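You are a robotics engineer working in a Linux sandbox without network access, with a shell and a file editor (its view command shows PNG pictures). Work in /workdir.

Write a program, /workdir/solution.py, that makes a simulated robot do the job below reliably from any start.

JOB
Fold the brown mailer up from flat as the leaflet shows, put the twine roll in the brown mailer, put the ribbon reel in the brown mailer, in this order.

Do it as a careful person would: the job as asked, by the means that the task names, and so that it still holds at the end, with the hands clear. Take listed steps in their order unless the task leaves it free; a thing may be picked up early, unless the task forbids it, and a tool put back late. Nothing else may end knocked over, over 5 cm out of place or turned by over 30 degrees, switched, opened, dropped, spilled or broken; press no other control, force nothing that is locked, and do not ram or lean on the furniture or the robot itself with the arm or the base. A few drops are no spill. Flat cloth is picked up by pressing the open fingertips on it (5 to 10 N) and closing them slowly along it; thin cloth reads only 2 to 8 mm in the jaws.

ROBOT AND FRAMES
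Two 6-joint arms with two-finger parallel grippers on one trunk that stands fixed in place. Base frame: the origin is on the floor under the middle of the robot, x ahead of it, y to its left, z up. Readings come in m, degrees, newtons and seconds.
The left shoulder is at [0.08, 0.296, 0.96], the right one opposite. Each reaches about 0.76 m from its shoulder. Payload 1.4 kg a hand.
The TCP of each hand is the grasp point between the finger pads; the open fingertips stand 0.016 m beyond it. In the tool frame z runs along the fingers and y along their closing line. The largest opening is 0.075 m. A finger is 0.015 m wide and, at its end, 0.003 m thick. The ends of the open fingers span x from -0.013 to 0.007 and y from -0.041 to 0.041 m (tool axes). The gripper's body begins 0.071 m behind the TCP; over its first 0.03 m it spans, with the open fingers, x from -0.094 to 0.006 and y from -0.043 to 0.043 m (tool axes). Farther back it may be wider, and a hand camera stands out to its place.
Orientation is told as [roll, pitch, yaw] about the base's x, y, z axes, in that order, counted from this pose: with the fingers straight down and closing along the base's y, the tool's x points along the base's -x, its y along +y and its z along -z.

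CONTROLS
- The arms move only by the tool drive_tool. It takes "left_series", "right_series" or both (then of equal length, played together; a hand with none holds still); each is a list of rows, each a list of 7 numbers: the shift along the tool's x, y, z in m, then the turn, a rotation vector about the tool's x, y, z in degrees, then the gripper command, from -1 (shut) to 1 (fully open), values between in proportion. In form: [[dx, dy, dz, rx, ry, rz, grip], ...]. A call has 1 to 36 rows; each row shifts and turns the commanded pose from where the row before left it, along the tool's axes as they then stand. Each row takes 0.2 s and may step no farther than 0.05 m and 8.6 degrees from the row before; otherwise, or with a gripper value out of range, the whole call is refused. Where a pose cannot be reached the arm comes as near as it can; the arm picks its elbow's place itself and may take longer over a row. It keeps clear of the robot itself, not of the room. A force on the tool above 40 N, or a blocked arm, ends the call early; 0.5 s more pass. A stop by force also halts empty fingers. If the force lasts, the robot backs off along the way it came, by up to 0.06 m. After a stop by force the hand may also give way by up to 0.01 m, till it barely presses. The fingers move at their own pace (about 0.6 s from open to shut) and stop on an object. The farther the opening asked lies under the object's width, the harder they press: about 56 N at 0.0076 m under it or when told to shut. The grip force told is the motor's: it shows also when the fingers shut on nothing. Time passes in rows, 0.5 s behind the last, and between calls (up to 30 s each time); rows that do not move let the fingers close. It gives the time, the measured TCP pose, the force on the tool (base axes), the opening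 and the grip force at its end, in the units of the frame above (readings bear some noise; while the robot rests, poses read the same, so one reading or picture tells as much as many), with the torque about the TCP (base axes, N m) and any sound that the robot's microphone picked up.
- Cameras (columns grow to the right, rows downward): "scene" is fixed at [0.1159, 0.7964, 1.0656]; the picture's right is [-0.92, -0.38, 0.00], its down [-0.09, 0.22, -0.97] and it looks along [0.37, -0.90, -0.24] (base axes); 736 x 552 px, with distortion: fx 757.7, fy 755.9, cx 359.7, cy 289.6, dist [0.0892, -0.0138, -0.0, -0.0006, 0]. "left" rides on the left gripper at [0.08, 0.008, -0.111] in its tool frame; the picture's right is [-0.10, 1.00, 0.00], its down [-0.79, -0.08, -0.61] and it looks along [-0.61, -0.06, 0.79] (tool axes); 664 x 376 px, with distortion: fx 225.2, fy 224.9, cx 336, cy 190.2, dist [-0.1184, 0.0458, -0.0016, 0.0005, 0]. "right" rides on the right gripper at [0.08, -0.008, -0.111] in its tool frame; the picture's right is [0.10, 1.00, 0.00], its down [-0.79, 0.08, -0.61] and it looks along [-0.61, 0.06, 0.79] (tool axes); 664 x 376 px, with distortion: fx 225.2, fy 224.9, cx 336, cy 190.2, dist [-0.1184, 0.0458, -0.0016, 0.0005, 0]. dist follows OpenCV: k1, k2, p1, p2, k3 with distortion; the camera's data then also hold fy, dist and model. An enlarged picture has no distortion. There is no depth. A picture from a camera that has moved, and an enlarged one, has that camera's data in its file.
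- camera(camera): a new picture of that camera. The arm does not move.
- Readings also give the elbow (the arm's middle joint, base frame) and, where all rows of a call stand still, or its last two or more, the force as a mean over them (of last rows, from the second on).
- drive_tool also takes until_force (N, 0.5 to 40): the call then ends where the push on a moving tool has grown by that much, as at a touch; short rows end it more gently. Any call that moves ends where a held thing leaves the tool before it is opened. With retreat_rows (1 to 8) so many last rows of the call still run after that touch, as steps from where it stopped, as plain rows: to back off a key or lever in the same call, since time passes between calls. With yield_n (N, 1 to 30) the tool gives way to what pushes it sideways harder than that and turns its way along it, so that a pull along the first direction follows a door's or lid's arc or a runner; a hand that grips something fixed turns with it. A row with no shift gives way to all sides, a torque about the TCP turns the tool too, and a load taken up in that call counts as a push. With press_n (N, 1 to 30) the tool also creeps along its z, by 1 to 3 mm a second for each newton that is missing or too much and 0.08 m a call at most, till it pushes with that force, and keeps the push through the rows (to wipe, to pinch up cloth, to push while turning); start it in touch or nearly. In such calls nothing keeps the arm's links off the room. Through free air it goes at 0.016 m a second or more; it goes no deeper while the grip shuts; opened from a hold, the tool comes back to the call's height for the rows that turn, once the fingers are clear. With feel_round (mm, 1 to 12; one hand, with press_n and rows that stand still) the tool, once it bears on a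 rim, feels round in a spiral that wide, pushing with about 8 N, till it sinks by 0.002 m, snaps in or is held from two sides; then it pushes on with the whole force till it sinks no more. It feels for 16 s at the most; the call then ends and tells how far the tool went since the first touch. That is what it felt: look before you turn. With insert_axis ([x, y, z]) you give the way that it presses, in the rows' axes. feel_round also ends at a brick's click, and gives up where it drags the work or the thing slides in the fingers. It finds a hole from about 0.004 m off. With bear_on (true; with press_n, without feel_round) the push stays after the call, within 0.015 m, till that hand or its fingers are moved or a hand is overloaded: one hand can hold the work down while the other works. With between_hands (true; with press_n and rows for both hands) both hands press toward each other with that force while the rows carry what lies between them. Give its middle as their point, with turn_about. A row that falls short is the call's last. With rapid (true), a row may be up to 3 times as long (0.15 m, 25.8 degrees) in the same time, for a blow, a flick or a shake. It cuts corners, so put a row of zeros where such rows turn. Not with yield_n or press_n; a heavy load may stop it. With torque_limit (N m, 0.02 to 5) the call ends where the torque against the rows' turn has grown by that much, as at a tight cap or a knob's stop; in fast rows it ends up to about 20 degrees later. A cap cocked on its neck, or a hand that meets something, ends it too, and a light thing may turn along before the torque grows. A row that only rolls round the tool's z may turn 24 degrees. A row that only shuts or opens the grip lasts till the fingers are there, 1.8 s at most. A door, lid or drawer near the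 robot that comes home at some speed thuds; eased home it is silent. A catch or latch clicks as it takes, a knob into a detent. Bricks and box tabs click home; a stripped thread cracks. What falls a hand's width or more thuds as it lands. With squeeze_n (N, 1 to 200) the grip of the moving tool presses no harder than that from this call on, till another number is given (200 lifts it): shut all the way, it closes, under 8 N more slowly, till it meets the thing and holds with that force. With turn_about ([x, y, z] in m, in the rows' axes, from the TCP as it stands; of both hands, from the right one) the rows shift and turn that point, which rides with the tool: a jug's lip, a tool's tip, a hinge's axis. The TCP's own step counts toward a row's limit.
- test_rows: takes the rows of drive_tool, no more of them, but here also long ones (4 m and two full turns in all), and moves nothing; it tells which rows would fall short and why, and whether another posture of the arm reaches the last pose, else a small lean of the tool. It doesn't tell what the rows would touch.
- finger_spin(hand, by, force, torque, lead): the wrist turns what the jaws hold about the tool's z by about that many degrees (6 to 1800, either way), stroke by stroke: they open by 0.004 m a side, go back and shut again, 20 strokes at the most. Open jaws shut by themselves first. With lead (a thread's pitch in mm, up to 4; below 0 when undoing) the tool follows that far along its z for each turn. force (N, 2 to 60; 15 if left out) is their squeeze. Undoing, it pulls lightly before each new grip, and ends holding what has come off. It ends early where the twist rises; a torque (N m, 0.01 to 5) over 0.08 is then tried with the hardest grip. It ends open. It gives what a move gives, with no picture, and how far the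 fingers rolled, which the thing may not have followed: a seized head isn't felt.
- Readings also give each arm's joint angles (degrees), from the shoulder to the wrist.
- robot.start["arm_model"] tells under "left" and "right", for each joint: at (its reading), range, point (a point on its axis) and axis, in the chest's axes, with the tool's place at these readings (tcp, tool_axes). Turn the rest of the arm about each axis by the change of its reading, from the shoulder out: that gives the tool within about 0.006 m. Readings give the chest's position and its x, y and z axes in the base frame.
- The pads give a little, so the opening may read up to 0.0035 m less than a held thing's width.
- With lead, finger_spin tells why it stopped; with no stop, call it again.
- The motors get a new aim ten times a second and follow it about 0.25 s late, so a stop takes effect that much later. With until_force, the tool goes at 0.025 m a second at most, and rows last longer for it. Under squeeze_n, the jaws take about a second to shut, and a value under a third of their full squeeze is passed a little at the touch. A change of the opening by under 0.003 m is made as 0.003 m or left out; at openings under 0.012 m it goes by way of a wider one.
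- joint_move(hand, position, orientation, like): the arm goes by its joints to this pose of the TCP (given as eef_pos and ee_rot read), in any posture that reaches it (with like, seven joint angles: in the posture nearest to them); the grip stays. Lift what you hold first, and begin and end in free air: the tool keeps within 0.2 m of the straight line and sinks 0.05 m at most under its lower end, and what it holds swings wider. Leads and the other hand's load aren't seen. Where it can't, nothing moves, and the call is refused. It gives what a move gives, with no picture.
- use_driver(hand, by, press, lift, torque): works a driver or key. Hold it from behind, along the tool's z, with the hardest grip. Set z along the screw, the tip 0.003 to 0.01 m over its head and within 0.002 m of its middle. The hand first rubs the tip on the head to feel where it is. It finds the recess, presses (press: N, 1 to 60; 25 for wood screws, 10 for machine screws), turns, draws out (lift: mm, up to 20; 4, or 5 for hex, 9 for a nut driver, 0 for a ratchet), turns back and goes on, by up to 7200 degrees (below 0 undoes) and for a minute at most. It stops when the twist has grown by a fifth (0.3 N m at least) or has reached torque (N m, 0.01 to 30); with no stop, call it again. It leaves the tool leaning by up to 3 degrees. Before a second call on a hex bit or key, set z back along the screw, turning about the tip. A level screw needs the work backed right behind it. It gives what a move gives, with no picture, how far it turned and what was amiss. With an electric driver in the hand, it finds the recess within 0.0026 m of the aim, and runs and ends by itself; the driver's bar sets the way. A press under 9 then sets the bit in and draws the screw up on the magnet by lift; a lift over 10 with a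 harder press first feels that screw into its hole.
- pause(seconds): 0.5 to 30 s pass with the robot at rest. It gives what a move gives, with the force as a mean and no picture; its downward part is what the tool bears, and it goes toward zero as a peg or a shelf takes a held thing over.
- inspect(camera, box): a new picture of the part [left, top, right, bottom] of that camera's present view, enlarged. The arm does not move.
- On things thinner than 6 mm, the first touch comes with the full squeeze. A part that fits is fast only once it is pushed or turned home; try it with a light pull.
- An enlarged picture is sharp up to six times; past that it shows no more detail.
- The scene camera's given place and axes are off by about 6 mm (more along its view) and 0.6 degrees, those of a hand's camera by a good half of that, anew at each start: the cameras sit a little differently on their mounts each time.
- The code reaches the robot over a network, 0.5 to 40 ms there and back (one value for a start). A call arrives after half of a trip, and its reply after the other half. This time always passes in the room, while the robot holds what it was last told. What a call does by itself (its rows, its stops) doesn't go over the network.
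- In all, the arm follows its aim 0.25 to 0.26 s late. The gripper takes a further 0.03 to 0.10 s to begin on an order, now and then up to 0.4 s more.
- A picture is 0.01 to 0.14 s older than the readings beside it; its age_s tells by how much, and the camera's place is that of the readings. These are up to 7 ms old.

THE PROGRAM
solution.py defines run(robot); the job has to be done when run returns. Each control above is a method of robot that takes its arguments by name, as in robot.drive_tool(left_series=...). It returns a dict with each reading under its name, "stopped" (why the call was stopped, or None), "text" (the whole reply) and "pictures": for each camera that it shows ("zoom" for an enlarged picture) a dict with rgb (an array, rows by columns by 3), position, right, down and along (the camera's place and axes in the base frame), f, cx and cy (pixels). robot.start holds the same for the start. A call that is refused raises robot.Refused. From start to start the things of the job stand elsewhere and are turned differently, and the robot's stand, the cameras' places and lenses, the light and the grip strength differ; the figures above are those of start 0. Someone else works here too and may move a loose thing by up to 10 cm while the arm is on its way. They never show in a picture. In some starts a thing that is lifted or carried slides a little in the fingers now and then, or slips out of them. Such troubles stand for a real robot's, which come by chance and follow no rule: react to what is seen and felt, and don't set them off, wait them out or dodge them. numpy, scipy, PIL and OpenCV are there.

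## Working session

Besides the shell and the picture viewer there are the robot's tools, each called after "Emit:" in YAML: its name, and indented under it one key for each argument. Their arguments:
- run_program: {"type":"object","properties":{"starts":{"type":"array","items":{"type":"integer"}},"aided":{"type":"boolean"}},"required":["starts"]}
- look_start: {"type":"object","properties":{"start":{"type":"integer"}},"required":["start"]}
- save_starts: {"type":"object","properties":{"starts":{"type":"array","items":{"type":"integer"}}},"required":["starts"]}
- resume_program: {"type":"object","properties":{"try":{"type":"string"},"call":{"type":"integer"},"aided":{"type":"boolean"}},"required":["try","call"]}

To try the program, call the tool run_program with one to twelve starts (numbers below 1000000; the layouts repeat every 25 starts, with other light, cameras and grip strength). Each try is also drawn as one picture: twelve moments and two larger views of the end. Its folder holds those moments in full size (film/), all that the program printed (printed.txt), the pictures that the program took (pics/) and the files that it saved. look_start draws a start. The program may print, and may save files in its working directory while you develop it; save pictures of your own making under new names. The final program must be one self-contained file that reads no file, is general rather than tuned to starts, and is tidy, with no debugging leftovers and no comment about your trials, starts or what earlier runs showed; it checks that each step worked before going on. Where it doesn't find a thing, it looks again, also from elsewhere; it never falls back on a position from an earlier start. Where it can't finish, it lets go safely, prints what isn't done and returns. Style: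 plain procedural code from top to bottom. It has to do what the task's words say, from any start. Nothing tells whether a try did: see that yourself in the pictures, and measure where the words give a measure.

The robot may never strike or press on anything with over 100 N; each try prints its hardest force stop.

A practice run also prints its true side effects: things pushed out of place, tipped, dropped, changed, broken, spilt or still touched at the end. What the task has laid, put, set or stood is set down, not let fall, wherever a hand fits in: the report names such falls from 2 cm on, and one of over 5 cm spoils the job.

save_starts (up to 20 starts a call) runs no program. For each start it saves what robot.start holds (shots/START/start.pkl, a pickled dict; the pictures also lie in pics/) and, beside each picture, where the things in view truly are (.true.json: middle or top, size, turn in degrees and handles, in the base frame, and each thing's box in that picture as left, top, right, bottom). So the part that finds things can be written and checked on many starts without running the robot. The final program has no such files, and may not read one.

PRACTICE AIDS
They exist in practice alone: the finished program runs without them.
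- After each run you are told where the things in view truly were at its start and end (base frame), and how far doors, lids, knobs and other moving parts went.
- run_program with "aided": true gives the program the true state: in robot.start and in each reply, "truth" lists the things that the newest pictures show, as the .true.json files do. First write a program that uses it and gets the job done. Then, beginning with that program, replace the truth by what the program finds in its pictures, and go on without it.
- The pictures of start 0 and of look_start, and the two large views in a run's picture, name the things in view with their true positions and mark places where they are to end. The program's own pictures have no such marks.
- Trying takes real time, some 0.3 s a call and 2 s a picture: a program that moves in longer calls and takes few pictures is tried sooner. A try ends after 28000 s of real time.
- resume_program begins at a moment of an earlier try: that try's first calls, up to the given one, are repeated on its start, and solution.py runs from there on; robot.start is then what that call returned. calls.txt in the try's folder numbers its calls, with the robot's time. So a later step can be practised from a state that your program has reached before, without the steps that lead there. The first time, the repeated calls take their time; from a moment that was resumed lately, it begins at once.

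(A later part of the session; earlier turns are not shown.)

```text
truly, at the end (base frame, m): brown mailer middle [0.418, -0.046, 0.742], turned -74.0 degrees; twine roll middle [0.56, 0.263, 0.759], turned -31.0 degrees; brown mailer inside top [0.422, -0.044, 0.743], turned -74.0 degrees; ribbon reel middle [0.564, -0.332, 0.75], turned -43.0 degrees; brown mailer right wall top middle [0.454, -0.165, 0.783], turned to 47.4 degrees (shut 90.0, open 0.0); brown mailer right inner wall middle [0.447, -0.142, 0.796], turned to 63.9 degrees (shut 90.0, open 0.0); brown mailer right front ear middle [0.404, -0.141, 0.773], turned to 82.4 degrees (shut 90.0, open 0.0); wooden tray middle [0.415, 0.495, 0.754], turned -90.0 degrees; brown mailer right outer wall middle [0.449, -0.148, 0.761], turned to 46.1 degrees (shut 90.0, open 0.0); brown mailer left inner wall middle [0.369, 0.121, 0.748], turned to 12.9 degrees (shut 90.0, open 0.0); brown mailer right back ear middle [0.484, -0.119, 0.774], turned to 78.0 degrees (shut 90.0, open 0.0); brown mailer left lid wing middle [0.485, 0.074, 0.834], turned to 0.3 degrees (shut 90.0, open 0.0); brown mailer right lid wing middle [0.539, -0.11, 0.834], turned to 0.4 degrees (shut 90.0, open 0.0); brown mailer left wall top middle [0.377, 0.093, 0.742], turned to 0.8 degrees (shut 90.0, open 0.0); brown mailer front wall middle [0.359, -0.063, 0.766], turned to 67.3 degrees (shut 90.0, open 0.0); brown mailer left outer wall middle [0.386, 0.065, 0.741], turned to -0.0 degrees (shut 90.0, open 0.0)
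truly, parts that move: brown mailer left front ear turns from 90 (shut) to 0 (open) degrees: -0 at the start, -3.5 to 136.9 on the way, 65.3 at the end; brown mailer left wall top turns from 90 (shut) to 0 (open) degrees: -0 at the start, -0 to 11.2 on the way, 0.8 at the end; brown mailer left outer wall turns from 90 (shut) to 0 (open) degrees: -0 at the start, -0.3 to 8.4 on the way, -0 at the end; brown mailer left inner wall turns from 90 (shut) to 0 (open) degrees: -0 at the start, -0.1 to 37.3 on the way, 12.9 at the end; brown mailer front wall turns from 90 (shut) to 0 (open) degrees: 0 at the start, 0 to 136.3 on the way, 67.3 at the end; brown mailer right wall top turns from 90 (shut) to 0 (open) degrees: -0 at the start, -0.1 to 101 on the way, 47.4 at the end; brown mailer right outer wall turns from 90 (shut) to 0 (open) degrees: -0 at the start, -0.3 to 99.3 on the way, 46.1 at the end; brown mailer right inner wall turns from 90 (shut) to 0 (open) degrees: -0 at the start, -0.4 to 110.9 on the way, 63.9 at the end
Stopped, because the tab of the right wall is not in its slot. Not done: fold the mailer, put the twine roll in the mailer, put the ribbon reel in the mailer.

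start 12: the program ran to its end; ended at 925 s after 572 calls; force stops 0; side effects: none; picture: runs/054_start12/film.png
truly, at the start (base frame, m): brown mailer middle [0.514, 0.12, 0.741], turned 52.0 degrees; twine roll middle [0.568, 0.309, 0.759], turned -20.0 degrees; brown mailer inside top [0.511, 0.123, 0.743], turned 52.0 degrees; ribbon reel middle [0.563, -0.144, 0.75], turned 29.0 degrees; wooden tray middle [0.515, 0.595, 0.754], turned -90.0 degrees; brown mailer tuck flap middle [0.334, 0.259, 0.741], turned to -0.0 degrees (shut 90.0, open 0.0); brown mailer right lid wing middle [0.45, 0.291, 0.741], turned to 0.0 degrees (shut 90.0, open 0.0); brown mailer lid middle [0.392, 0.214, 0.741], turned to -0.0 degrees (shut 90.0, open 0.0); brown mailer right back ear middle [0.519, 0.252, 0.741], turned to 0.0 degrees (shut 90.0, open 0.0)
truly, at the end (base frame, m): brown mailer middle [0.467, -0.013, 0.741], turned -88.0 degrees; twine roll middle [0.65, 0.333, 0.759], turned -20.0 degrees; brown mailer inside top [0.471, -0.013, 0.743], turned -88.0 degrees; ribbon reel middle [0.627, -0.206, 0.75], turned 29.0 degrees; brown mailer right wall top middle [0.47, -0.134, 0.786], turned to 46.9 degrees (shut 90.0, open 0.0); brown mailer left inner wall middle [0.462, 0.16, 0.748], turned to 14.4 degrees (shut 90.0, open 0.0); brown mailer right inner wall middle [0.469, -0.109, 0.797], turned to 64.4 degrees (shut 90.0, open 0.0); brown mailer right front ear middle [0.436, -0.098, 0.77], turned to 91.4 degrees (shut 90.0, open 0.0); brown mailer right outer wall middle [0.47, -0.118, 0.762], turned to 51.0 degrees (shut 90.0, open 0.0); brown mailer left wall top middle [0.463, 0.132, 0.742], turned to 0.8 degrees (shut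 90.0, open 0.0); brown mailer left front ear middle [0.431, 0.076, 0.769], turned to 77.5 degrees (shut 90.0, open 0.0); brown mailer right lid wing middle [0.559, -0.107, 0.838], turned to 0.0 degrees (shut 90.0, open 0.0); brown mailer left outer wall middle [0.464, 0.102, 0.741], turned to -0.0 degrees (shut 90.0, open 0.0); brown mailer right back ear middle [0.51, -0.103, 0.773], turned to 74.2 degrees (shut 90.0, open 0.0); brown mailer left lid wing middle [0.554, 0.085, 0.838], turned to 0.2 degrees (shut 90.0, open 0.0); brown mailer left back ear middle [0.505, 0.078, 0.773], turned to 77.3 degrees (shut 90.0, open 0.0)
truly, parts that move: brown mailer tuck flap turns from 90 (shut) to 0 (open) degrees: -0 at the start, -0 to 41.7 on the way, 16.6 at the end; brown mailer right lid wing turns from 90 (shut) to 0 (open) degrees: 0 at the start, 0 to 0.3 on the way, 0 at the end; brown mailer lid turns from 90 (shut) to 0 (open) degrees: -0 at the start, -10.6 to 14.2 on the way, -0.4 at the end; brown mailer right back ear turns from 90 (shut) to 0 (open) degrees: 0 at the start, 0 to 125.7 on the way, 74.2 at the end; brown mailer left lid wing turns from 90 (shut) to 0 (open) degrees: 0 at the start, 0 to 0.3 on the way, 0.2 at the end; brown mailer back wall turns from 90 (shut) to 0 (open) degrees: -0 at the start, -0.1 to 128.2 on the way, 68.4 at the end; brown mailer left back ear turns from 90 (shut) to 0 (open) degrees: 0 at the start, 0 to 130.6 on the way, 77.3 at the end; brown mailer right outer wall turns from 90 (shut) to 0 (open) degrees: -0 at the start, -0.3 to 90.6 on the way, 51 at the end
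Stopped, because the tab of the right wall is not in its slot. Not done: fold the mailer, put the twine roll in the mailer, put the ribbon reel in the mailer.

start 17: the program ran to its end; ended at 895 s after 563 calls; force stops 0; side effects: none; picture: runs/054_start17/film.png
truly, at the start (base frame, m): brown mailer middle [0.495, 0.081, 0.741], turned -3.0 degrees; twine roll middle [0.437, 0.431, 0.759], turned -49.0 degrees; brown mailer inside top [0.495, 0.085, 0.743], turned -3.0 degrees; ribbon reel middle [0.555, -0.203, 0.75], turned 149.0 degrees; brown mailer left inner wall middle [0.322, 0.091, 0.741], turned to -0.0 degrees (shut 90.0, open 0.0); brown mailer left wall top middle [0.351, 0.089, 0.741], turned to -0.0 degrees (shut 90.0, open 0.0); brown mailer left back ear middle [0.393, 0.164, 0.741], turned to 0.0 degrees (shut 90.0, open 0.0); brown mailer left outer wall middle [0.38, 0.088, 0.741], turned to -0.0 degrees (shut 90.0, open 0.0); brown mailer left lid wing middle [0.408, 0.241, 0.741], turned to 0.0 degrees (shut 90.0, open 0.0); brown mailer left front ear middle [0.384, 0.011, 0.741], turned to -0.0 degrees (shut 90.0, open 0.0); brown mailer back wall middle [0.5, 0.159, 0.741], turned to -0.0 degrees (shut 90.0, open 0.0); brown mailer lid middle [0.504, 0.235, 0.741], turned to -0.0 degrees (shut 90.0, open 0.0); brown mailer front wall middle [0.491, 0.003, 0.741], turned to 0.0 degrees (shut 90.0, open 0.0); brown mailer tuck flap middle [0.508, 0.308, 0.741], turned to -0.0 degrees (shut 90.0, open 0.0); brown mailer right lid wing middle [0.6, 0.23, 0.741], turned to 0.0 degrees (shut 90.0, open 0.0); brown mailer right back ear middle [0.607, 0.151, 0.741], turned to 0.0 degrees (shut 90.0, open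 0.0)
truly, at the end (base frame, m): brown mailer middle [0.42, 0.003, 0.741], turned -76.0 degrees; twine roll middle [0.574, 0.438, 0.759], turned -49.0 degrees; brown mailer inside top [0.424, 0.004, 0.743], turned -76.0 degrees; ribbon reel middle [0.595, -0.203, 0.75], turned 149.0 degrees; brown mailer left inner wall middle [0.379, 0.171, 0.752], turned to 13.2 degrees (shut 90.0, open 0.0); brown mailer left lid wing middle [0.491, 0.12, 0.835], turned to 0.2 degrees (shut 90.0, open 0.0); brown mailer left wall top middle [0.386, 0.144, 0.744], turned to 1.0 degrees (shut 90.0, open 0.0); brown mailer right wall top middle [0.449, -0.113, 0.788], turned to 15.0 degrees (shut 90.0, open 0.0); brown mailer right inner wall middle [0.444, -0.093, 0.805], turned to 79.0 degrees (shut 90.0, open 0.0); brown mailer left front ear middle [0.362, 0.086, 0.77], turned to 65.4 degrees (shut 90.0, open 0.0); brown mailer right front ear middle [0.407, -0.087, 0.771], turned to 91.5 degrees (shut 90.0, open 0.0); brown mailer left outer wall middle [0.393, 0.115, 0.743], turned to 2.5 degrees (shut 90.0, open 0.0); brown mailer left back ear middle [0.44, 0.102, 0.773], turned to 73.3 degrees (shut 90.0, open 0.0); brown mailer right outer wall middle [0.445, -0.097, 0.763], turned to 54.6 degrees (shut 90.0, open 0.0); brown mailer right back ear middle [0.481, -0.07, 0.774], turned to 87.9 degrees (shut 90.0, open 0.0); brown mailer right lid wing middle [0.538, -0.067, 0.835], turned to 0.2 degrees (shut 90.0, open 0.0)
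truly, parts that move: brown mailer left inner wall turns from 90 (shut) to 0 (open) degrees: -0 at the start, -0 to 37.3 on the way, 13.2 at the end; brown mailer left wall top turns from 90 (shut) to 0 (open) degrees: -0 at the start, -0 to 13.5 on the way, 1 at the end; brown mailer left back ear turns from 90 (shut) to 0 (open) degrees: 0 at the start, 0 to 128.4 on the way, 73.3 at the end; brown mailer left outer wall turns from 90 (shut) to 0 (open) degrees: -0 at the start, -0.2 to 19.4 on the way, 2.5 at the end; brown mailer left lid wing turns from 90 (shut) to 0 (open) degrees: 0 at the start, 0 to 0.3 on the way, 0.2 at the end; brown mailer left front ear turns from 90 (shut) to 0 (open) degrees: -0 at the start, -3.4 to 137.2 on the way, 65.4 at the end; brown mailer back wall turns from 90 (shut) to 0 (open) degrees: -0 at the start, -0.1 to 130 on the way, 65.9 at the end; brown mailer lid turns from 90 (shut) to 0 (open) degrees: -0 at the start, -15.5 to 14.1 on the way, -3.8 at the end
Stopped, because the tab of the right wall is not in its slot. Not done: fold the mailer, put the twine roll in the mailer, put the ribbon reel in the mailer.

start 19: the program ran to its end; ended at 372 s after 288 calls; force stops 0; side effects: none; picture: runs/054_start19/film.png
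truly, at the start (base frame, m): brown mailer middle [0.387, 0.114, 0.741], turned 49.0 degrees; twine roll middle [0.401, 0.378, 0.759], turned 59.0 degrees; brown mailer inside top [0.384, 0.116, 0.743], turned 49.0 degrees; ribbon reel middle [0.398, -0.122, 0.75], turned -21.0 degrees; brown mailer tuck flap middle [0.216, 0.263, 0.741], turned to -0.0 degrees (shut 90.0, open 0.0); brown mailer right lid wing middle [0.333, 0.288, 0.741], turned to 0.0 degrees (shut 90.0, open 0.0); wooden tray middle [0.465, 0.595, 0.754], turned -90.0 degrees; brown mailer lid middle [0.271, 0.215, 0.741], turned to -0.0 degrees (shut 90.0, open 0.0); brown mailer right back ear middle [0.4, 0.245, 0.741], turned to 0.0 degrees (shut 90.0, open 0.0); brown mailer back wall middle [0.328, 0.165, 0.741], turned to -0.0 degrees (shut 90.0, open 0.0); brown mailer left inner wall middle [0.273, -0.017, 0.741], turned to -0.0 degrees (shut 90.0, open 0.0); brown mailer left lid wing middle [0.207, 0.143, 0.741], turned to 0.0 degrees (shut 90.0, open 0.0); brown mailer left front ear middle [0.374, -0.017, 0.741], turned to -0.0 degrees (shut 90.0, open 0.0)
truly, at the end (base frame, m): brown mailer middle [0.354, 0.142, 0.742], turned 42.0 degrees; twine roll middle [0.401, 0.378, 0.759], turned 59.0 degrees; brown mailer inside top [0.351, 0.145, 0.743], turned 42.0 degrees; ribbon reel middle [0.587, -0.186, 0.75], turned -22.0 degrees; brown mailer right lid wing middle [0.322, 0.322, 0.742], turned to 0.1 degrees (shut 90.0, open 0.0); brown mailer right back ear middle [0.382, 0.271, 0.742], turned to 0.1 degrees (shut 90.0, open 0.0); brown mailer lid middle [0.251, 0.257, 0.742], turned to -0.1 degrees (shut 90.0, open 0.0); brown mailer tuck flap middle [0.202, 0.311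, 0.741], turned to -0.0 degrees (shut 90.0, open 0.0); brown mailer back wall middle [0.302, 0.2, 0.742], turned to -0.6 degrees (shut 90.0, open 0.0); brown mailer right outer wall middle [0.439, 0.219, 0.742], turned to 0.0 degrees (shut 90.0, open 0.0); brown mailer right wall top middle [0.462, 0.239, 0.742], turned to -0.0 degrees (shut 90.0, open 0.0); brown mailer right inner wall middle [0.483, 0.258, 0.742], turned to -0.0 degrees (shut 90.0, open 0.0); brown mailer left lid wing middle [0.179, 0.193, 0.742], turned to -0.0 degrees (shut 90.0, open 0.0); brown mailer left back ear middle [0.223, 0.128, 0.742], turned to 0.1 degrees (shut 90.0, open 0.0); brown mailer right front ear middle [0.485, 0.157, 0.743], turned to 0.0 degrees (shut 90.0, open 0.0); brown mailer front wall middle [0.406, 0.084, 0.743], turned to 2.7 degrees (shut 90.0, open 0.0)
truly, parts that move: brown mailer tuck flap turns from 90 (shut) to 0 (open) degrees: -0 at the start, -0 to -0 on the way, -0 at the end; brown mailer right lid wing turns from 90 (shut) to 0 (open) degrees: 0 at the start, 0 to 0.1 on the way, 0.1 at the end; brown mailer lid turns from 90 (shut) to 0 (open) degrees: -0 at the start, -0.1 to -0 on the way, -0.1 at the end; brown mailer right back ear turns from 90 (shut) to 0 (open) degrees: 0 at the start, 0 to 0.1 on the way, 0.1 at the end; brown mailer back wall turns from 90 (shut) to 0 (open) degrees: -0 at the start, -0.8 to -0 on the way, -0.6 at the end; brown mailer left inner wall turns from 90 (shut) to 0 (open) degrees: -0 at the start, -0 to -0 on the way, -0 at the end; brown mailer left lid wing turns from 90 (shut) to 0 (open) degrees: 0 at the start, 0 to 0 on the way, -0 at the end; brown mailer left front ear turns from 90 (shut) to 0 (open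) degrees: -0 at the start, -0 to -0 on the way, 0 at the end
Stopped, because the mailer could not be moved to where both hands reach it. Not done: fold the mailer, put the twine roll in the mailer, put the ribbon reel in the mailer.

start 21: the program ran to its end; ended at 1047 s after 676 calls; force stops 0; side effects: none; picture: runs/054_start21/film.png
truly, at the start (base frame, m): brown mailer middle [0.521, -0.139, 0.741], turned 114.0 degrees; twine roll middle [0.442, 0.263, 0.759], turned -50.0 degrees; brown mailer inside top [0.517, -0.141, 0.743], turned 114.0 degrees; ribbon reel middle [0.344, -0.349, 0.75], turned 116.0 degrees; brown mailer right inner wall middle [0.451, 0.02, 0.741], turned to -0.0 degrees (shut 90.0, open 0.0); brown mailer right wall top middle [0.463, -0.007, 0.741], turned to -0.0 degrees (shut 90.0, open 0.0); brown mailer right back ear middle [0.408, -0.072, 0.741], turned to 0.0 degrees (shut 90.0, open 0.0); brown mailer tuck flap middle [0.313, -0.231, 0.741], turned to -0.0 degrees (shut 90.0, open 0.0); brown mailer right outer wall middle [0.475, -0.034, 0.741], turned to -0.0 degrees (shut 90.0, open 0.0); brown mailer right lid wing middle [0.34, -0.114, 0.741], turned to 0.0 degrees (shut 90.0, open 0.0); brown mailer lid middle [0.379, -0.202, 0.741], turned to -0.0 degrees (shut 90.0, open 0.0); brown mailer left lid wing middle [0.417, -0.29, 0.741], turned to 0.0 degrees (shut 90.0, open 0.0); brown mailer back wall middle [0.449, -0.171, 0.741], turned to -0.0 degrees (shut 90.0, open 0.0); brown mailer right front ear middle [0.548, -0.01, 0.741], turned to -0.0 degrees (shut 90.0, open 0.0); brown mailer left back ear middle [0.494, -0.268, 0.741], turned to 0.0 degrees (shut 90.0, open 0.0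); brown mailer left outer wall middle [0.567, -0.245, 0.741], turned to -0.0 degrees (shut 90.0, open 0.0)
truly, at the end (base frame, m): brown mailer middle [0.414, 0.023, 0.741], turned -91.0 degrees; twine roll middle [0.568, 0.264, 0.759], turned -50.0 degrees; brown mailer inside top [0.418, 0.023, 0.743], turned -91.0 degrees; ribbon reel middle [0.587, -0.333, 0.75], turned 114.0 degrees; brown mailer left inner wall middle [0.416, 0.195, 0.75], turned to 16.1 degrees (shut 90.0, open 0.0); brown mailer left wall top middle [0.415, 0.167, 0.742], turned to -0.0 degrees (shut 90.0, open 0.0); brown mailer left front ear middle [0.372, 0.118, 0.772], turned to 62.9 degrees (shut 90.0, open 0.0); wooden tray middle [0.465, 0.495, 0.754], turned -90.0 degrees; brown mailer right wall top middle [0.413, -0.092, 0.791], turned to 31.0 degrees (shut 90.0, open 0.0); brown mailer left outer wall middle [0.415, 0.138, 0.742], turned to 0.7 degrees (shut 90.0, open 0.0); brown mailer left lid wing middle [0.516, 0.118, 0.833], turned to 0.3 degrees (shut 90.0, open 0.0); brown mailer left back ear middle [0.461, 0.117, 0.773], turned to 63.4 degrees (shut 90.0, open 0.0); brown mailer right inner wall middle [0.413, -0.068, 0.804], turned to 65.8 degrees (shut 90.0, open 0.0); brown mailer right front ear middle [0.372, -0.064, 0.773], turned to 85.3 degrees (shut 90.0, open 0.0); brown mailer right outer wall middle [0.413, -0.079, 0.765], turned to 60.6 degrees (shut 90.0, open 0.0); brown mailer right lid wing middle [0.514, -0.075, 0.833], turned to 0.2 degrees (shut 90.0, open 0.0)
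truly, parts that move: brown mailer right inner wall turns from 90 (shut) to 0 (open) degrees: -0 at the start, -13.8 to 111.7 on the way, 65.8 at the end; brown mailer right wall top turns from 90 (shut) to 0 (open) degrees: -0 at the start, -8.2 to 57.4 on the way, 31 at the end; brown mailer right back ear turns from 90 (shut) to 0 (open) degrees: 0 at the start, 0 to 140 on the way, 81.7 at the end; brown mailer tuck flap turns from 90 (shut) to 0 (open) degrees: -0 at the start, -0 to 52 on the way, 17.4 at the end; brown mailer right outer wall turns from 90 (shut) to 0 (open) degrees: -0 at the start, -0.2 to 108.7 on the way, 60.6 at the end; brown mailer right lid wing turns from 90 (shut) to 0 (open) degrees: 0 at the start, 0 to 0.3 on the way, 0.2 at the end; brown mailer lid turns from 90 (shut) to 0 (open) degrees: -0 at the start, -14.4 to 13.7 on the way, -0.7 at the end; brown mailer left lid wing turns from 90 (shut) to 0 (open) degrees: 0 at the start, 0 to 0.4 on the way, 0.3 at the end
Stopped, because the tab of the right wall is not in its slot. Not done: fold the mailer, put the twine roll in the mailer, put the ribbon reel in the mailer.

start 22: the program ran to its end; ended at 890 s after 562 calls; force stops 0; side effects: none; picture: runs/054_start22/film.png
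truly, at the start (base frame, m): brown mailer middle [0.383, -0.053, 0.741], turned -93.0 degrees; twine roll middle [0.455, 0.226, 0.759], turned -44.0 degrees; brown mailer inside top [0.387, -0.053, 0.743], turned -93.0 degrees; ribbon reel middle [0.495, -0.304, 0.75], turned -11.0 degrees; wooden tray middle [0.465, 0.495, 0.754], turned -90.0 degrees; brown mailer right inner wall middle [0.373, -0.227, 0.741], turned to -0.0 degrees (shut 90.0, open 0.0); brown mailer right wall top middle [0.375, -0.198, 0.741], turned to -0.0 degrees (shut 90.0, open 0.0); brown mailer left inner wall middle [0.392, 0.121, 0.741], turned to -0.0 degrees (shut 90.0, open 0.0); brown mailer right outer wall middle [0.376, -0.168, 0.741], turned to -0.0 degrees (shut 90.0, open 0.0); brown mailer right front ear middle [0.3, -0.156, 0.741], turned to -0.0 degrees (shut 90.0, open 0.0)
truly, at the end (base frame, m): brown mailer middle [0.398, -0.002, 0.741], turned -85.0 degrees; twine roll middle [0.572, 0.263, 0.759], turned -44.0 degrees; brown mailer inside top [0.402, -0.002, 0.743], turned -85.0 degrees; ribbon reel middle [0.591, -0.284, 0.75], turned -11.0 degrees; brown mailer left inner wall middle [0.384, 0.169, 0.755], turned to 15.2 degrees (shut 90.0, open 0.0); brown mailer right wall top middle [0.407, -0.121, 0.789], turned to 16.7 degrees (shut 90.0, open 0.0); brown mailer right inner wall middle [0.405, -0.101, 0.807], turned to 71.2 degrees (shut 90.0, open 0.0); brown mailer left wall top middle [0.386, 0.142, 0.746], turned to 0.8 degrees (shut 90.0, open 0.0); brown mailer left lid wing middle [0.476, 0.101, 0.839], turned to -0.4 degrees (shut 90.0, open 0.0); wooden tray middle [0.465, 0.495, 0.754], turned -90.0 degrees; brown mailer right front ear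 middle [0.366, -0.09, 0.772], turned to 90.6 degrees (shut 90.0, open 0.0); brown mailer left front ear middle [0.351, 0.087, 0.772], turned to 70.8 degrees (shut 90.0, open 0.0); brown mailer right outer wall middle [0.406, -0.105, 0.764], turned to 56.2 degrees (shut 90.0, open 0.0); brown mailer right lid wing middle [0.491, -0.091, 0.839], turned to 0.3 degrees (shut 90.0, open 0.0); brown mailer left outer wall middle [0.388, 0.112, 0.744], turned to 4.3 degrees (shut 90.0, open 0.0); brown mailer left back ear middle [0.431, 0.097, 0.772], turned to 60.1 degrees (shut 90.0, open 0.0)
truly, parts that move: brown mailer right inner wall turns from 90 (shut) to 0 (open) degrees: -0 at the start, -0.3 to 120.7 on the way, 71.2 at the end; brown mailer right wall top turns from 90 (shut) to 0 (open) degrees: -0 at the start, -10 to 88.7 on the way, 16.7 at the end; brown mailer left inner wall turns from 90 (shut) to 0 (open) degrees: -0 at the start, -0.3 to 41.2 on the way, 15.2 at the end; brown mailer right outer wall turns from 90 (shut) to 0 (open) degrees: -0 at the start, -0.3 to 98.3 on the way, 56.2 at the end; brown mailer right front ear turns from 90 (shut) to 0 (open) degrees: -0 at the start, -3.3 to 152.4 on the way, 90.6 at the end; brown mailer left wall top turns from 90 (shut) to 0 (open) degrees: -0 at the start, -0.1 to 7.1 on the way, 0.8 at the end; brown mailer left front ear turns from 90 (shut) to 0 (open) degrees: -0 at the start, -3.3 to 136.1 on the way, 70.8 at the end; brown mailer left outer wall turns from 90 (shut) to 0 (open) degrees: -0 at the start, -0.3 to 22.7 on the way, 4.3 at the end
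Stopped, because the tab of the right wall is not in its slot. Not done: fold the mailer, put the twine roll in the mailer, put the ribbon reel in the mailer.

start 24: the program ran to its end; ended at 903 s after 584 calls; force stops 0; side effects: none; picture: runs/054_start24/film.png
truly, at the start (base frame, m): brown mailer middle [0.401, 0.101, 0.741], turned -169.0 degrees; twine roll middle [0.308, 0.347, 0.759], turned 122.0 degrees; brown mailer inside top [0.401, 0.097, 0.743], turned -169.0 degrees; ribbon reel middle [0.501, -0.224, 0.75], turned -114.0 degrees; brown mailer front wall middle [0.386, 0.177, 0.741], turned to 0.0 degrees (shut 90.0, open 0.0); brown mailer right front ear middle [0.281, 0.156, 0.741], turned to -0.0 degrees (shut 90.0, open 0.0); brown mailer right outer wall middle [0.288, 0.08, 0.741], turned to -0.0 degrees (shut 90.0, open 0.0); brown mailer right lid wing middle [0.335, -0.069, 0.741], turned to 0.0 degrees (shut 90.0, open 0.0); brown mailer right back ear middle [0.31, 0.006, 0.741], turned to 0.0 degrees (shut 90.0, open 0.0); brown mailer right wall top middle [0.258, 0.074, 0.741], turned to -0.0 degrees (shut 90.0, open 0.0); brown mailer left front ear middle [0.492, 0.196, 0.741], turned to -0.0 degrees (shut 90.0, open 0.0); brown mailer right inner wall middle [0.23, 0.069, 0.741], turned to -0.0 degrees (shut 90.0, open 0.0); brown mailer left outer wall middle [0.514, 0.122, 0.741], turned to -0.0 degrees (shut 90.0, open 0.0); brown mailer back wall middle [0.415, 0.024, 0.741], turned to -0.0 degrees (shut 90.0, open 0.0); brown mailer lid middle [0.43, -0.051, 0.741], turned to -0.0 degrees (shut 90.0, open 0.0); brown mailer left wall top middle [0.543, 0.128, 0.741], turned to -0.0 degrees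 (shut 90.0, open 0.0)
truly, at the end (base frame, m): brown mailer middle [0.396, 0.047, 0.741], turned -78.0 degrees; twine roll middle [0.54, 0.4, 0.759], turned 122.0 degrees; brown mailer inside top [0.399, 0.048, 0.743], turned -78.0 degrees; ribbon reel middle [0.577, -0.212, 0.75], turned -115.0 degrees; brown mailer left inner wall middle [0.36, 0.216, 0.749], turned to 15.3 degrees (shut 90.0, open 0.0); brown mailer left lid wing middle [0.467, 0.16, 0.836], turned to -0.0 degrees (shut 90.0, open 0.0); brown mailer left wall top middle [0.366, 0.188, 0.742], turned to 0.0 degrees (shut 90.0, open 0.0); brown mailer left back ear middle [0.417, 0.145, 0.773], turned to 73.6 degrees (shut 90.0, open 0.0); brown mailer left front ear middle [0.344, 0.127, 0.77], turned to 79.3 degrees (shut 90.0, open 0.0); brown mailer left outer wall middle [0.372, 0.159, 0.742], turned to 0.8 degrees (shut 90.0, open 0.0); brown mailer tuck flap middle [0.508, 0.071, 0.903], turned to 24.1 degrees (shut 90.0, open 0.0); brown mailer right inner wall middle [0.426, -0.097, 0.768], turned to 86.5 degrees (shut 90.0, open 0.0); brown mailer lid middle [0.487, 0.066, 0.836], turned to -3.1 degrees (shut 90.0, open 0.0); brown mailer right wall top middle [0.426, -0.095, 0.742], turned to 6.5 degrees (shut 90.0, open 0.0); brown mailer right front ear middle [0.378, -0.059, 0.769], turned to 49.4 degrees (shut 90.0, open 0.0); brown mailer front wall middle [0.341, 0.035, 0.767], turned to 80.8 degrees (shut 90.0, open 0.0)
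truly, parts that move: brown mailer front wall turns from 90 (shut) to 0 (open) degrees: 0 at the start, 0 to 136.9 on the way, 80.8 at the end; brown mailer right front ear turns from 90 (shut) to 0 (open) degrees: -0 at the start, -4.7 to 85.2 on the way, 49.4 at the end; brown mailer right outer wall turns from 90 (shut) to 0 (open) degrees: -0 at the start, -0.6 to 1.4 on the way, 0 at the end; brown mailer right lid wing turns from 90 (shut) to 0 (open) degrees: 0 at the start, 0 to 0.3 on the way, 0.2 at the end; brown mailer right back ear turns from 90 (shut) to 0 (open) degrees: 0 at the start, 0 to 130.3 on the way, 76.7 at the end; brown mailer right wall top turns from 90 (shut) to 0 (open) degrees: -0 at the start, -1.4 to 16 on the way, 6.5 at the end; brown mailer left front ear turns from 90 (shut) to 0 (open) degrees: -0 at the start, -4.7 to 133.6 on the way, 79.3 at the end; brown mailer right inner wall turns from 90 (shut) to 0 (open) degrees: -0 at the start, -0.3 to 151.3 on the way, 86.5 at the end
Stopped, because the tab of the right wall is not in its slot. Not done: fold the mailer, put the twine roll in the mailer, put the ribbon reel in the mailer.
```

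```bash
cd /workdir; for s in 0 9 19; do echo "=== $s"; grep -v "^found\|^misfit\|^sight\|^gripped" runs/054_start$s/log.txt | cut -c1-130 | head -34; done
```

```text
=== 0
edges [ 0.3   0.74 -0.35  0.47] [0.49 0.16 0.74] 172 [ 0.45 -0.02  0.74] [0.45 0.02 0.74]
== MARK ready call 101 t 128.9
ajar front (np.float64(12.91960264814627), 'left', (30, 0, 1))
aside ribbon reel [ 0.47 -0.15] [ 0.63 -0.18] [0.056, 0.056, 0.056]
== MARK room call 116 t 158.7
ajar front (np.float64(12.91960264814627), 'left', (30, 0, 1))
  SEE1 left [490, 161] 172 d[1,-1,-2] y-0.3 211 0.99 
  press |  |   l:[30,16,-3] f[-6,3,16]
  top 68.6 46.8 | F3 |   l:[30,25,-6] f[5,-1,17]
cracked 68.6 |  |  
  SEE2 left [489, 163] 172 d[1,-2,-1] y-0.1 208 1.0 F1
  press |  | M[-1,2,-1] y0 t0  l:[29,15,-4] f[0,1,18]
  top 65.0 19.9 | F6 | M[-1,-3,-1] y0 t0  l:[27,26,-11] f[-6,3,14]
cracked 65.0 |  | M[0,-2,0] y0 t0 
  SEE3 left [489, 167] 172 d[1,-2,-1] y-0.2 211 1.0 F4
  press |  | M[-1,2,-1] y0 t0  l:[30,16,-4] f[-4,2,18]
  top 65.0 40.9 |  |   l:[29,24,-7] f[7,-2,17]
cracked 65.0 |  | M[-1,4,0] y0 t0 
  SEE4 left [488, 166] 172 d[2,-2,-1] y0.0 206 1.0 F6
  press |  | M[-2,2,-1] y-0 t0  l:[30,16,-4] f[-4,1,19]
  top 66.1 36.7 | F7 | M[-2,0,-1] y-0 t0  l:[28,24,-8] f[1,-2,16]
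cracked 66.1 |  | M[-1,2,0] y-0 t0 
  SEE5 left [487, 166] 172 d[1,-2,-1] y0.0 207 0.99 F6
  press |  | M[-1,2,-1] y-0 t0  l:[29,18,-4] f[0,2,17]
  top 62.2 40.9 |  | M[-2,3,-1] y-0 t0  l:[27,17,-6] f[1,-2,14]
cracked 62.2 |  | M[-2,6,0] y1 t0 
  SEE6 left [487, 162] 172 d[2,-3,-1] y-0.5 209 1.0 F7
Stopped, because the front flap does not come up. Not done: fold the mailer, put the twine roll in the mailer, put the ribbon reel
=== 9
edges [ 0.24  0.63 -0.32  0.44] [0.4  0.02 0.74] -10 [0.39 0.02 0.74] [0.39 0.02 0.74]
== MARK ready call 102 t 129.1
ajar front (np.float64(12.178784824407225), 'left', (-30, 0, 0))
== MARK room call 102 t 129.1
ajar front (np.float64(12.178784824407225), 'left', (-30, 0, 0))
  SEE1 left [402, 15] -10 d[1,-4,1] y-0.1 161 0.94 
  press |  | M[-1,4,-1] y0 t0  l:[-32,17,2] f[-3,5,21]
  top 64.5 37.8 | F12 |   l:[-30,22,-4] f[-2,0,17]
cracked 64.5 |  | M[0,4,0] y0 t0 
  SEE2 left [403, 15] -10 d[1,-4,1] y-0.1 156 0.91 F14
  press |  | M[-2,4,-1] y0 t0  l:[-32,17,2] f[-2,4,19]
  top 59.5 48.2 | F43 | M[-1,4,-1] y0 t0  l:[-30,10,0] f[-3,-1,18]
cracked 59.5 | F17 | M[0,12,0] y-1 t0 
  SEE3 left [405, 22] -11 d[1,-4,1] y0.3 153 0.91 F19
grasp right (30, 0, 0) 8
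  SEE4 right [403, 24] -10 d[-1,-3,-1] y0.5 162 1.0 F18
  around |  | M[1,3,-1] y-1 t0  r:[28,-28,2] f[-2,0,2]
pinched 0.0 | F19 | M[2,15,0] y0 t0  r:[30,-1,37] f[-3,-2,0]
let go | F16 | M[3,13,0] y0 t0 
  SEE5 right [405, 35] -9 d[-3,-2,-1] y0.5 165 0.99 F17
grasp right (30, 0, 0) 8
  SEE6 right [406, 34] -9 d[-2,-2,-1] y0.5 170 1.0 F16
  around |  | M[2,2,-1] y-0 t0  r:[28,-28,2] f[-2,-2,2]
pinched 0.0 |  | M[2,15,0] y-0 t0  r:[31,0,39] f[-2,-3,0]
let go | F14 | M[3,12,0] y-0 t0 
  SEE7 right [408, 45] -9 d[-2,-2,-1] y0.6 167 1.0 F14
grasp right (30, 0, 0) 8
  SEE8 right [408, 45] -9 d[-2,-1,-1] y0.5 167 0.99 F13
  around |  | M[2,1,-1] y-1 t0  r:[27,-29,2] f[-1,0,1]
pinched 0.0 |  | M[2,14,0] y-1 t0  r:[29,0,40] f[-2,-3,0]
let go |  | M[3,12,0] y-2 t0 
  SEE9 right [411, 55] -10 d[-1,-2,-1] y0.5 172 1.0 F14
grasp right (-30, 0, 0) 8
  SEE10 right [411, 56] -10 d[-1,-1,0] y0.5 220 1.0 F12
=== 19
edges [ 0.25  0.7  -0.31  0.45] [0.38 0.11 0.74] 49 [0.4  0.02 0.74] [0.4  0.02 0.74]
== MARK ready call 102 t 125.2
ajar front (np.float64(12.898556638541375), 'left', (-30, 0, 1))
aside ribbon reel [ 0.39 -0.11] [ 0.58 -0.18] [0.102, 0.056, 0.056]
== MARK room call 118 t 153.8
ajar front (np.float64(12.898556638541375), 'left', (-30, 0, 1))
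  SEE1 left [377, 112] 48 d[-2,-2,-1] y-0.9 116 0.72 
  press |  | M[2,2,-1] y1 t0  l:[-31,16,2] f[0,4,17]
CUT stopped in row 7 (left hand): the arm was blocked (hand on something o []
  top 54.0 27.2 | F3 | M[1,3,0] y1 t0  l:[-31,5,3] f[0,0,0]
cracked 54.0 |  | M[1,15,0] y-0 t0 
  SEE2 left [369, 122] 47 d[1,-2,-1] y-1.0 116 0.76 F8/3
  SEE3 left [368, 122] 47 d[1,-2,-1] y-1.0 121 0.77 F8/3
  press |  | M[-1,2,0] y1 t0  l:[-33,17,2] f[-1,5,20]
  top 56.0 31.6 | F4 |   l:[-37,19,-6] f[0,-5,13]
cracked 56.0 |  | M[0,8,0] y0 t0 
  SEE4 left [364, 126] 46 d[0,-2,-1] y-0.9 116 0.74 F11/4
  press |  | M[0,2,0] y1 t0  l:[-32,17,2] f[-1,8,20]
CUT stopped in row 7 (left hand): the arm was blocked (hand on something o []
  top 54.4 25.6 |  | M[0,-2,0] y1 t0  l:[-30,11,0] f[1,0,2]
cracked 54.4 |  | M[0,10,0] y-0 t0 
  SEE5 left [359, 132] 46 d[1,-2,-1] y-0.7 122 0.8 F14/4
grasp left (-60, 0, 0) 8
  SEE6 left [357, 132] 46 d[0,-1,0] y-0.4 150 0.85 F5
  around |  |   l:[-60,-33,3] f[0,9,4]
pinched 0.0 |  | M[-1,6,0] y0 t0  l:[-60,3,44] f[0,-2,-1]
let go |  |  
  SEE7 left [354, 135] 46 d[1,-1,0] y-0.4 151 0.84 F3
grasp left (-60, 0, 0) 8
  SEE8 left [354, 136] 46 d[1,-1,0] y-0.4 148 0.82 F3
  around |  |   l:[-60,-37,4] f[0,1,2]
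pinched 0.0 | F3 | M[-1,5,0] y-1 t0  l:[-60,2,46] f[0,-2,-1]
let go |  |  
  SEE9 left [351, 138] 46 d[0,-1,0] y0.5 151 0.86 F2
```

```bash
cd /workdir && for s in 2 3 4 11 12 17 21 22 24; do echo "=== $s"; sed -n '/MARK room/,/MARK station/p' runs/054_start$s/log.txt | grep -v "^found\|^misfit\|^sight\|^gripped\|MARK\|^aside\|SEE\|let go\|^cracked" | sed 's/np.float64//; s/ t0//; s/|  |/|/' | cut -c1-100 ; done
```

```text
=== 2
ajar front ((12.342628022025803), 'right', (-30, 0, 0))
  press |   r:[-32,14,-1] f[0,2,20]
  top 66.4 36.1 | M[1,-2,-1] y-0  r:[-30,25,-7] f[2,4,17]
  press | M[1,2,-1] y-0  r:[-33,13,-1] f[-1,3,18]
  top 64.1 44.5 | F5 |   r:[-32,19,-5] f[-8,-8,18]
  press |   r:[-33,13,-1] f[1,2,18]
  top 63.8 17.6 | F11 | M[2,-1,-1] y-0  r:[-30,29,-10] f[-4,-1,14]
  press | M[0,3,-1] y-0  r:[-34,14,-1] f[-1,1,19]
CUT stopped in row 7 (right hand): the force on the tool passed its limit  []
  top 63.8 53.2 | F20 | M[2,2,0] y-0  r:[-37,4,6] f[3,3,0]
grasp right (30, 0, 0) 8
  around | M[-1,2,-1] y-0  r:[29,-27,1] f[-1,0,1]
CUT stopped in row 1 (right hand): the held thing left the tool; the comma []
CUT stopped in row 1 (right hand): the held thing left the tool; the comma []
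pinched 0.0 | F28 | M[-1,18,0] y1  r:[31,-3,38] f[-2,-2,1]
grasp right (30, 0, 0) 8
  around |   r:[28,-27,2] f[-3,-2,1]
CUT stopped in row 1 (right hand): the held thing left the tool; the comma []
CUT stopped in row 1 (right hand): the held thing left the tool; the comma []
pinched 2.5 | F89 | M[6,-1,0] y0  r:[33,-1,35] f[2,2,3]
dragged 2.5 | M[9,1,-1] y-2  r:[34,0,35] f[8,4,0]
=== 3
ajar front ((7.555730376862362), 'right', (30, 25, 1))
  press | M[3,2,-1] y-0  r:[37,8,-1] f[0,2,18]
  top 61.0 36.2 | F8 | M[3,-2,-1] y-1  r:[35,17,-4] f[-4,9,17]
  press |   r:[38,7,-1] f[-1,4,17]
  top 59.2 50.5 | F42 | M[1,-3,-1] y-1  r:[37,4,0] f[-6,7,17]
grasp right (30, 12, 1) 8
  around | M[2,2,-1] y-0  r:[32,-32,4] f[1,-1,2]
pinched 0.0 | M[2,16,0] y-0  r:[31,-2,39] f[1,-2,2]
grasp right (30, 12, 1) 8
  around |   r:[32,-30,3] f[3,-4,3]
pinched 6.7 | F43 B4 | M[0,26,4] y-1 t5  r:[31,-6,43] f[0,-2,0]
grasp right (30, 12, 1) 8
  around |   r:[32,-31,3] f[3,-3,2]
pinched 0.0 | F18 | M[1,11,0] y-1  r:[30,-2,42] f[2,-3,0]
grasp right (30, 12, 1) 8
  around |   r:[31,-30,4] f[1,0,1]
pinched 2.5 | F86 | M[-1,3,0] y-0 t1  r:[30,1,45] f[0,0,2]
dragged 2.5 | M[-2,12,0] y1 t1  r:[26,7,46] f[2,4,3]
=== 4
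ajar front ((9.674703235691327), 'left', (-60, 12, 0))
  press | M[-2,2,-1] y0  l:[-64,8,-1] f[1,1,20]
  top 64.1 54.7 | F36 | M[-2,-3,-1] y0  l:[-65,6,-2] f[-4,-10,18]
  press |   l:[-63,9,0] f[-1,0,18]
  top 62.6 47.8 | F48 | M[0,-3,-1] y-1  l:[-65,3,-3] f[-5,-10,18]
grasp left (-60, 12, 0) 8
  around | M[-1,2,-1] y-0  l:[-62,-29,4] f[0,-1,3]
pinched 2.6 | F87 | M[4,4,0] y-0 t1  l:[-57,3,37] f[-1,-3,1]
dragged 2.6 | M[2,11,0] y-2  l:[-55,7,40] f[-1,4,3]
=== 11
ajar front ((13.345505317195896), 'right', (30, 0, 1))
  press |   r:[32,14,1] f[0,1,19]
  top 66.5 50.5 | F13 |   r:[32,17,-2] f[5,-7,10]
  press |   r:[33,15,1] f[2,1,17]
  top 64.8 48.8 | F41 | M[-2,6,-1] y0  r:[32,12,-2] f[-5,3,14]
grasp right (60, 0, 1) 8
  around |   r:[59,-26,3] f[1,1,1]
pinched 2.5 | F87 | M[-1,6,1] y0 t1  r:[60,3,38] f[2,-2,2]
dragged 2.5 | M[-1,11,0] y1 t1  r:[60,9,38] f[1,2,2]
=== 12
ajar front ((10.016870458243256), 'right', (-30, 12, 0))
  press |   r:[-35,18,0] f[-2,3,20]
  top 70.5 54.6 | F15 |   r:[-35,17,-3] f[-4,-1,19]
  press |   r:[-36,18,-1] f[-5,4,21]
  top 67.1 56.4 | F52 |   r:[-35,17,-1] f[2,-1,14]
grasp right (-30, 12, 0) 8
  around |   r:[-34,-24,2] f[-3,2,2]
CUT stopped in row 1 (right hand): the held thing left the tool; the comma []
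CUT stopped in row 1 (right hand): the held thing left the tool; the comma []
pinched 2.6 | F89 | M[3,-3,0] y-0  r:[-30,-3,32] f[0,-1,1]
dragged 2.6 | M[4,5,0] y1  r:[-24,3,33] f[-1,0,1]
=== 17
ajar front ((9.97590271919383), 'left', (-30, 12, 0))
  press | M[-1,2,-1] y0  l:[-33,18,1] f[-2,4,19]
  top 62.6 53.9 | F30 |   l:[-32,14,-1] f[4,-2,15]
  press | M[-1,3,-1] y-0  l:[-33,17,1] f[2,2,20]
  top 63.4 53.0 | F46 | M[-1,2,-1] y-0  l:[-32,15,-2] f[3,-4,19]
grasp right (-30, 12, 0) 8
  around |   r:[-33,-28,3] f[5,4,3]
pinched 2.4 | F88 | M[6,0,0] y-0  r:[-26,0,40] f[3,1,3]
dragged 2.4 | M[1,3,0] y-1  r:[-29,0,42] f[3,2,3]
=== 21
ajar front ((8.836804683740473), 'left', (60, 12, 1))
  press |   l:[65,16,0] f[0,1,19]
  top 63.6 38.9 | F3 | M[-1,-3,-1] y-0  l:[64,22,-5] f[0,-1,17]
  press |   l:[65,17,-1] f[-1,1,19]
  top 65.5 54.9 | F38 | M[-1,-2,-1] y-1  l:[63,13,-1] f[-5,-6,14]
  press | M[-1,2,-1] y-1  l:[64,17,-1] f[2,5,19]
  top 55.2 47.9 | F48 | M[-1,-2,-1] y-1  l:[62,5,-1] f[1,-5,17]
grasp left (60, 12, 1) 8
  around |   l:[62,-26,2] f[2,1,2]
pinched 0.0 | F15 | M[0,27,0] y1  l:[64,3,26] f[-3,-3,-1]
grasp left (60, 12, 1) 8
  around |   l:[61,-26,2] f[-8,-3,0]
pinched 0.0 | M[-2,24,0] y2  l:[62,1,33] f[-3,-1,-1]
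grasp left (30, 12, 1) 8
  around |   l:[33,-25,2] f[-2,0,2]
pinched 0.0 | M[-1,20,0] y1  l:[33,2,33] f[-1,0,-1]
grasp right (30, 12, 1) 8
  around |   r:[31,-27,4] f[0,12,3]
pinched 2.5 | F87 | M[1,3,-1] y-1  r:[30,2,44] f[0,-1,4]
dragged 2.2 | M[-2,12,0] y-2  r:[25,8,46] f[2,1,3]
=== 22
ajar front ((12.950088950235806), 'right', (30, 0, 1))
  press | M[2,1,-1] y-0  r:[31,11,0] f[-1,2,17]
  top 64.2 49.1 | F13 | M[2,-1,-1] y-0  r:[33,9,-3] f[3,-7,12]
  press |   r:[32,11,0] f[0,1,19]
  top 62.7 48.1 | F44 | M[1,2,-1] y-0  r:[34,6,-2] f[-2,0,15]
grasp right (30, 12, 1) 8
  around |   r:[34,-28,3] f[-1,0,2]
pinched 2.5 | F87 | M[-3,7,0] y-0  r:[29,5,40] f[0,-1,2]
dragged 2.4 | M[-3,7,-1] y1  r:[25,4,42] f[2,2,2]
=== 24
ajar front ((13.08514738606307), 'left', (30, 0, 1))
  press | M[-3,0,-1] y0  l:[31,12,-1] f[1,-1,18]
  top 63.6 54.4 | F13 | M[-3,-1,-1] y0  l:[31,11,-2] f[5,-5,18]
  press | M[-2,1,-1] y-0  l:[32,13,-1] f[-1,5,18]
  top 62.6 48.6 | F42 | M[-2,3,-1] y-0  l:[31,9,-2] f[-4,3,17]
grasp left (30, 0, 1) 8
  around | M[-4,-2,0] y0  l:[29,-29,4] f[0,1,0]
pinched 0.0 | M[-3,12,0] y0  l:[29,-1,38] f[1,-1,0]
grasp left (30, 0, 1) 8
  around | M[-2,0,-1] y-0  l:[30,-27,2] f[0,0,1]
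pinched 2.7 | F85 B2 | M[-1,4,2] y-0 t3  l:[29,2,39] f[1,-3,2]
dragged 2.7 | F86 | M[0,0,1] y-0 t2  l:[30,0,39] f[2,-2,1]
```

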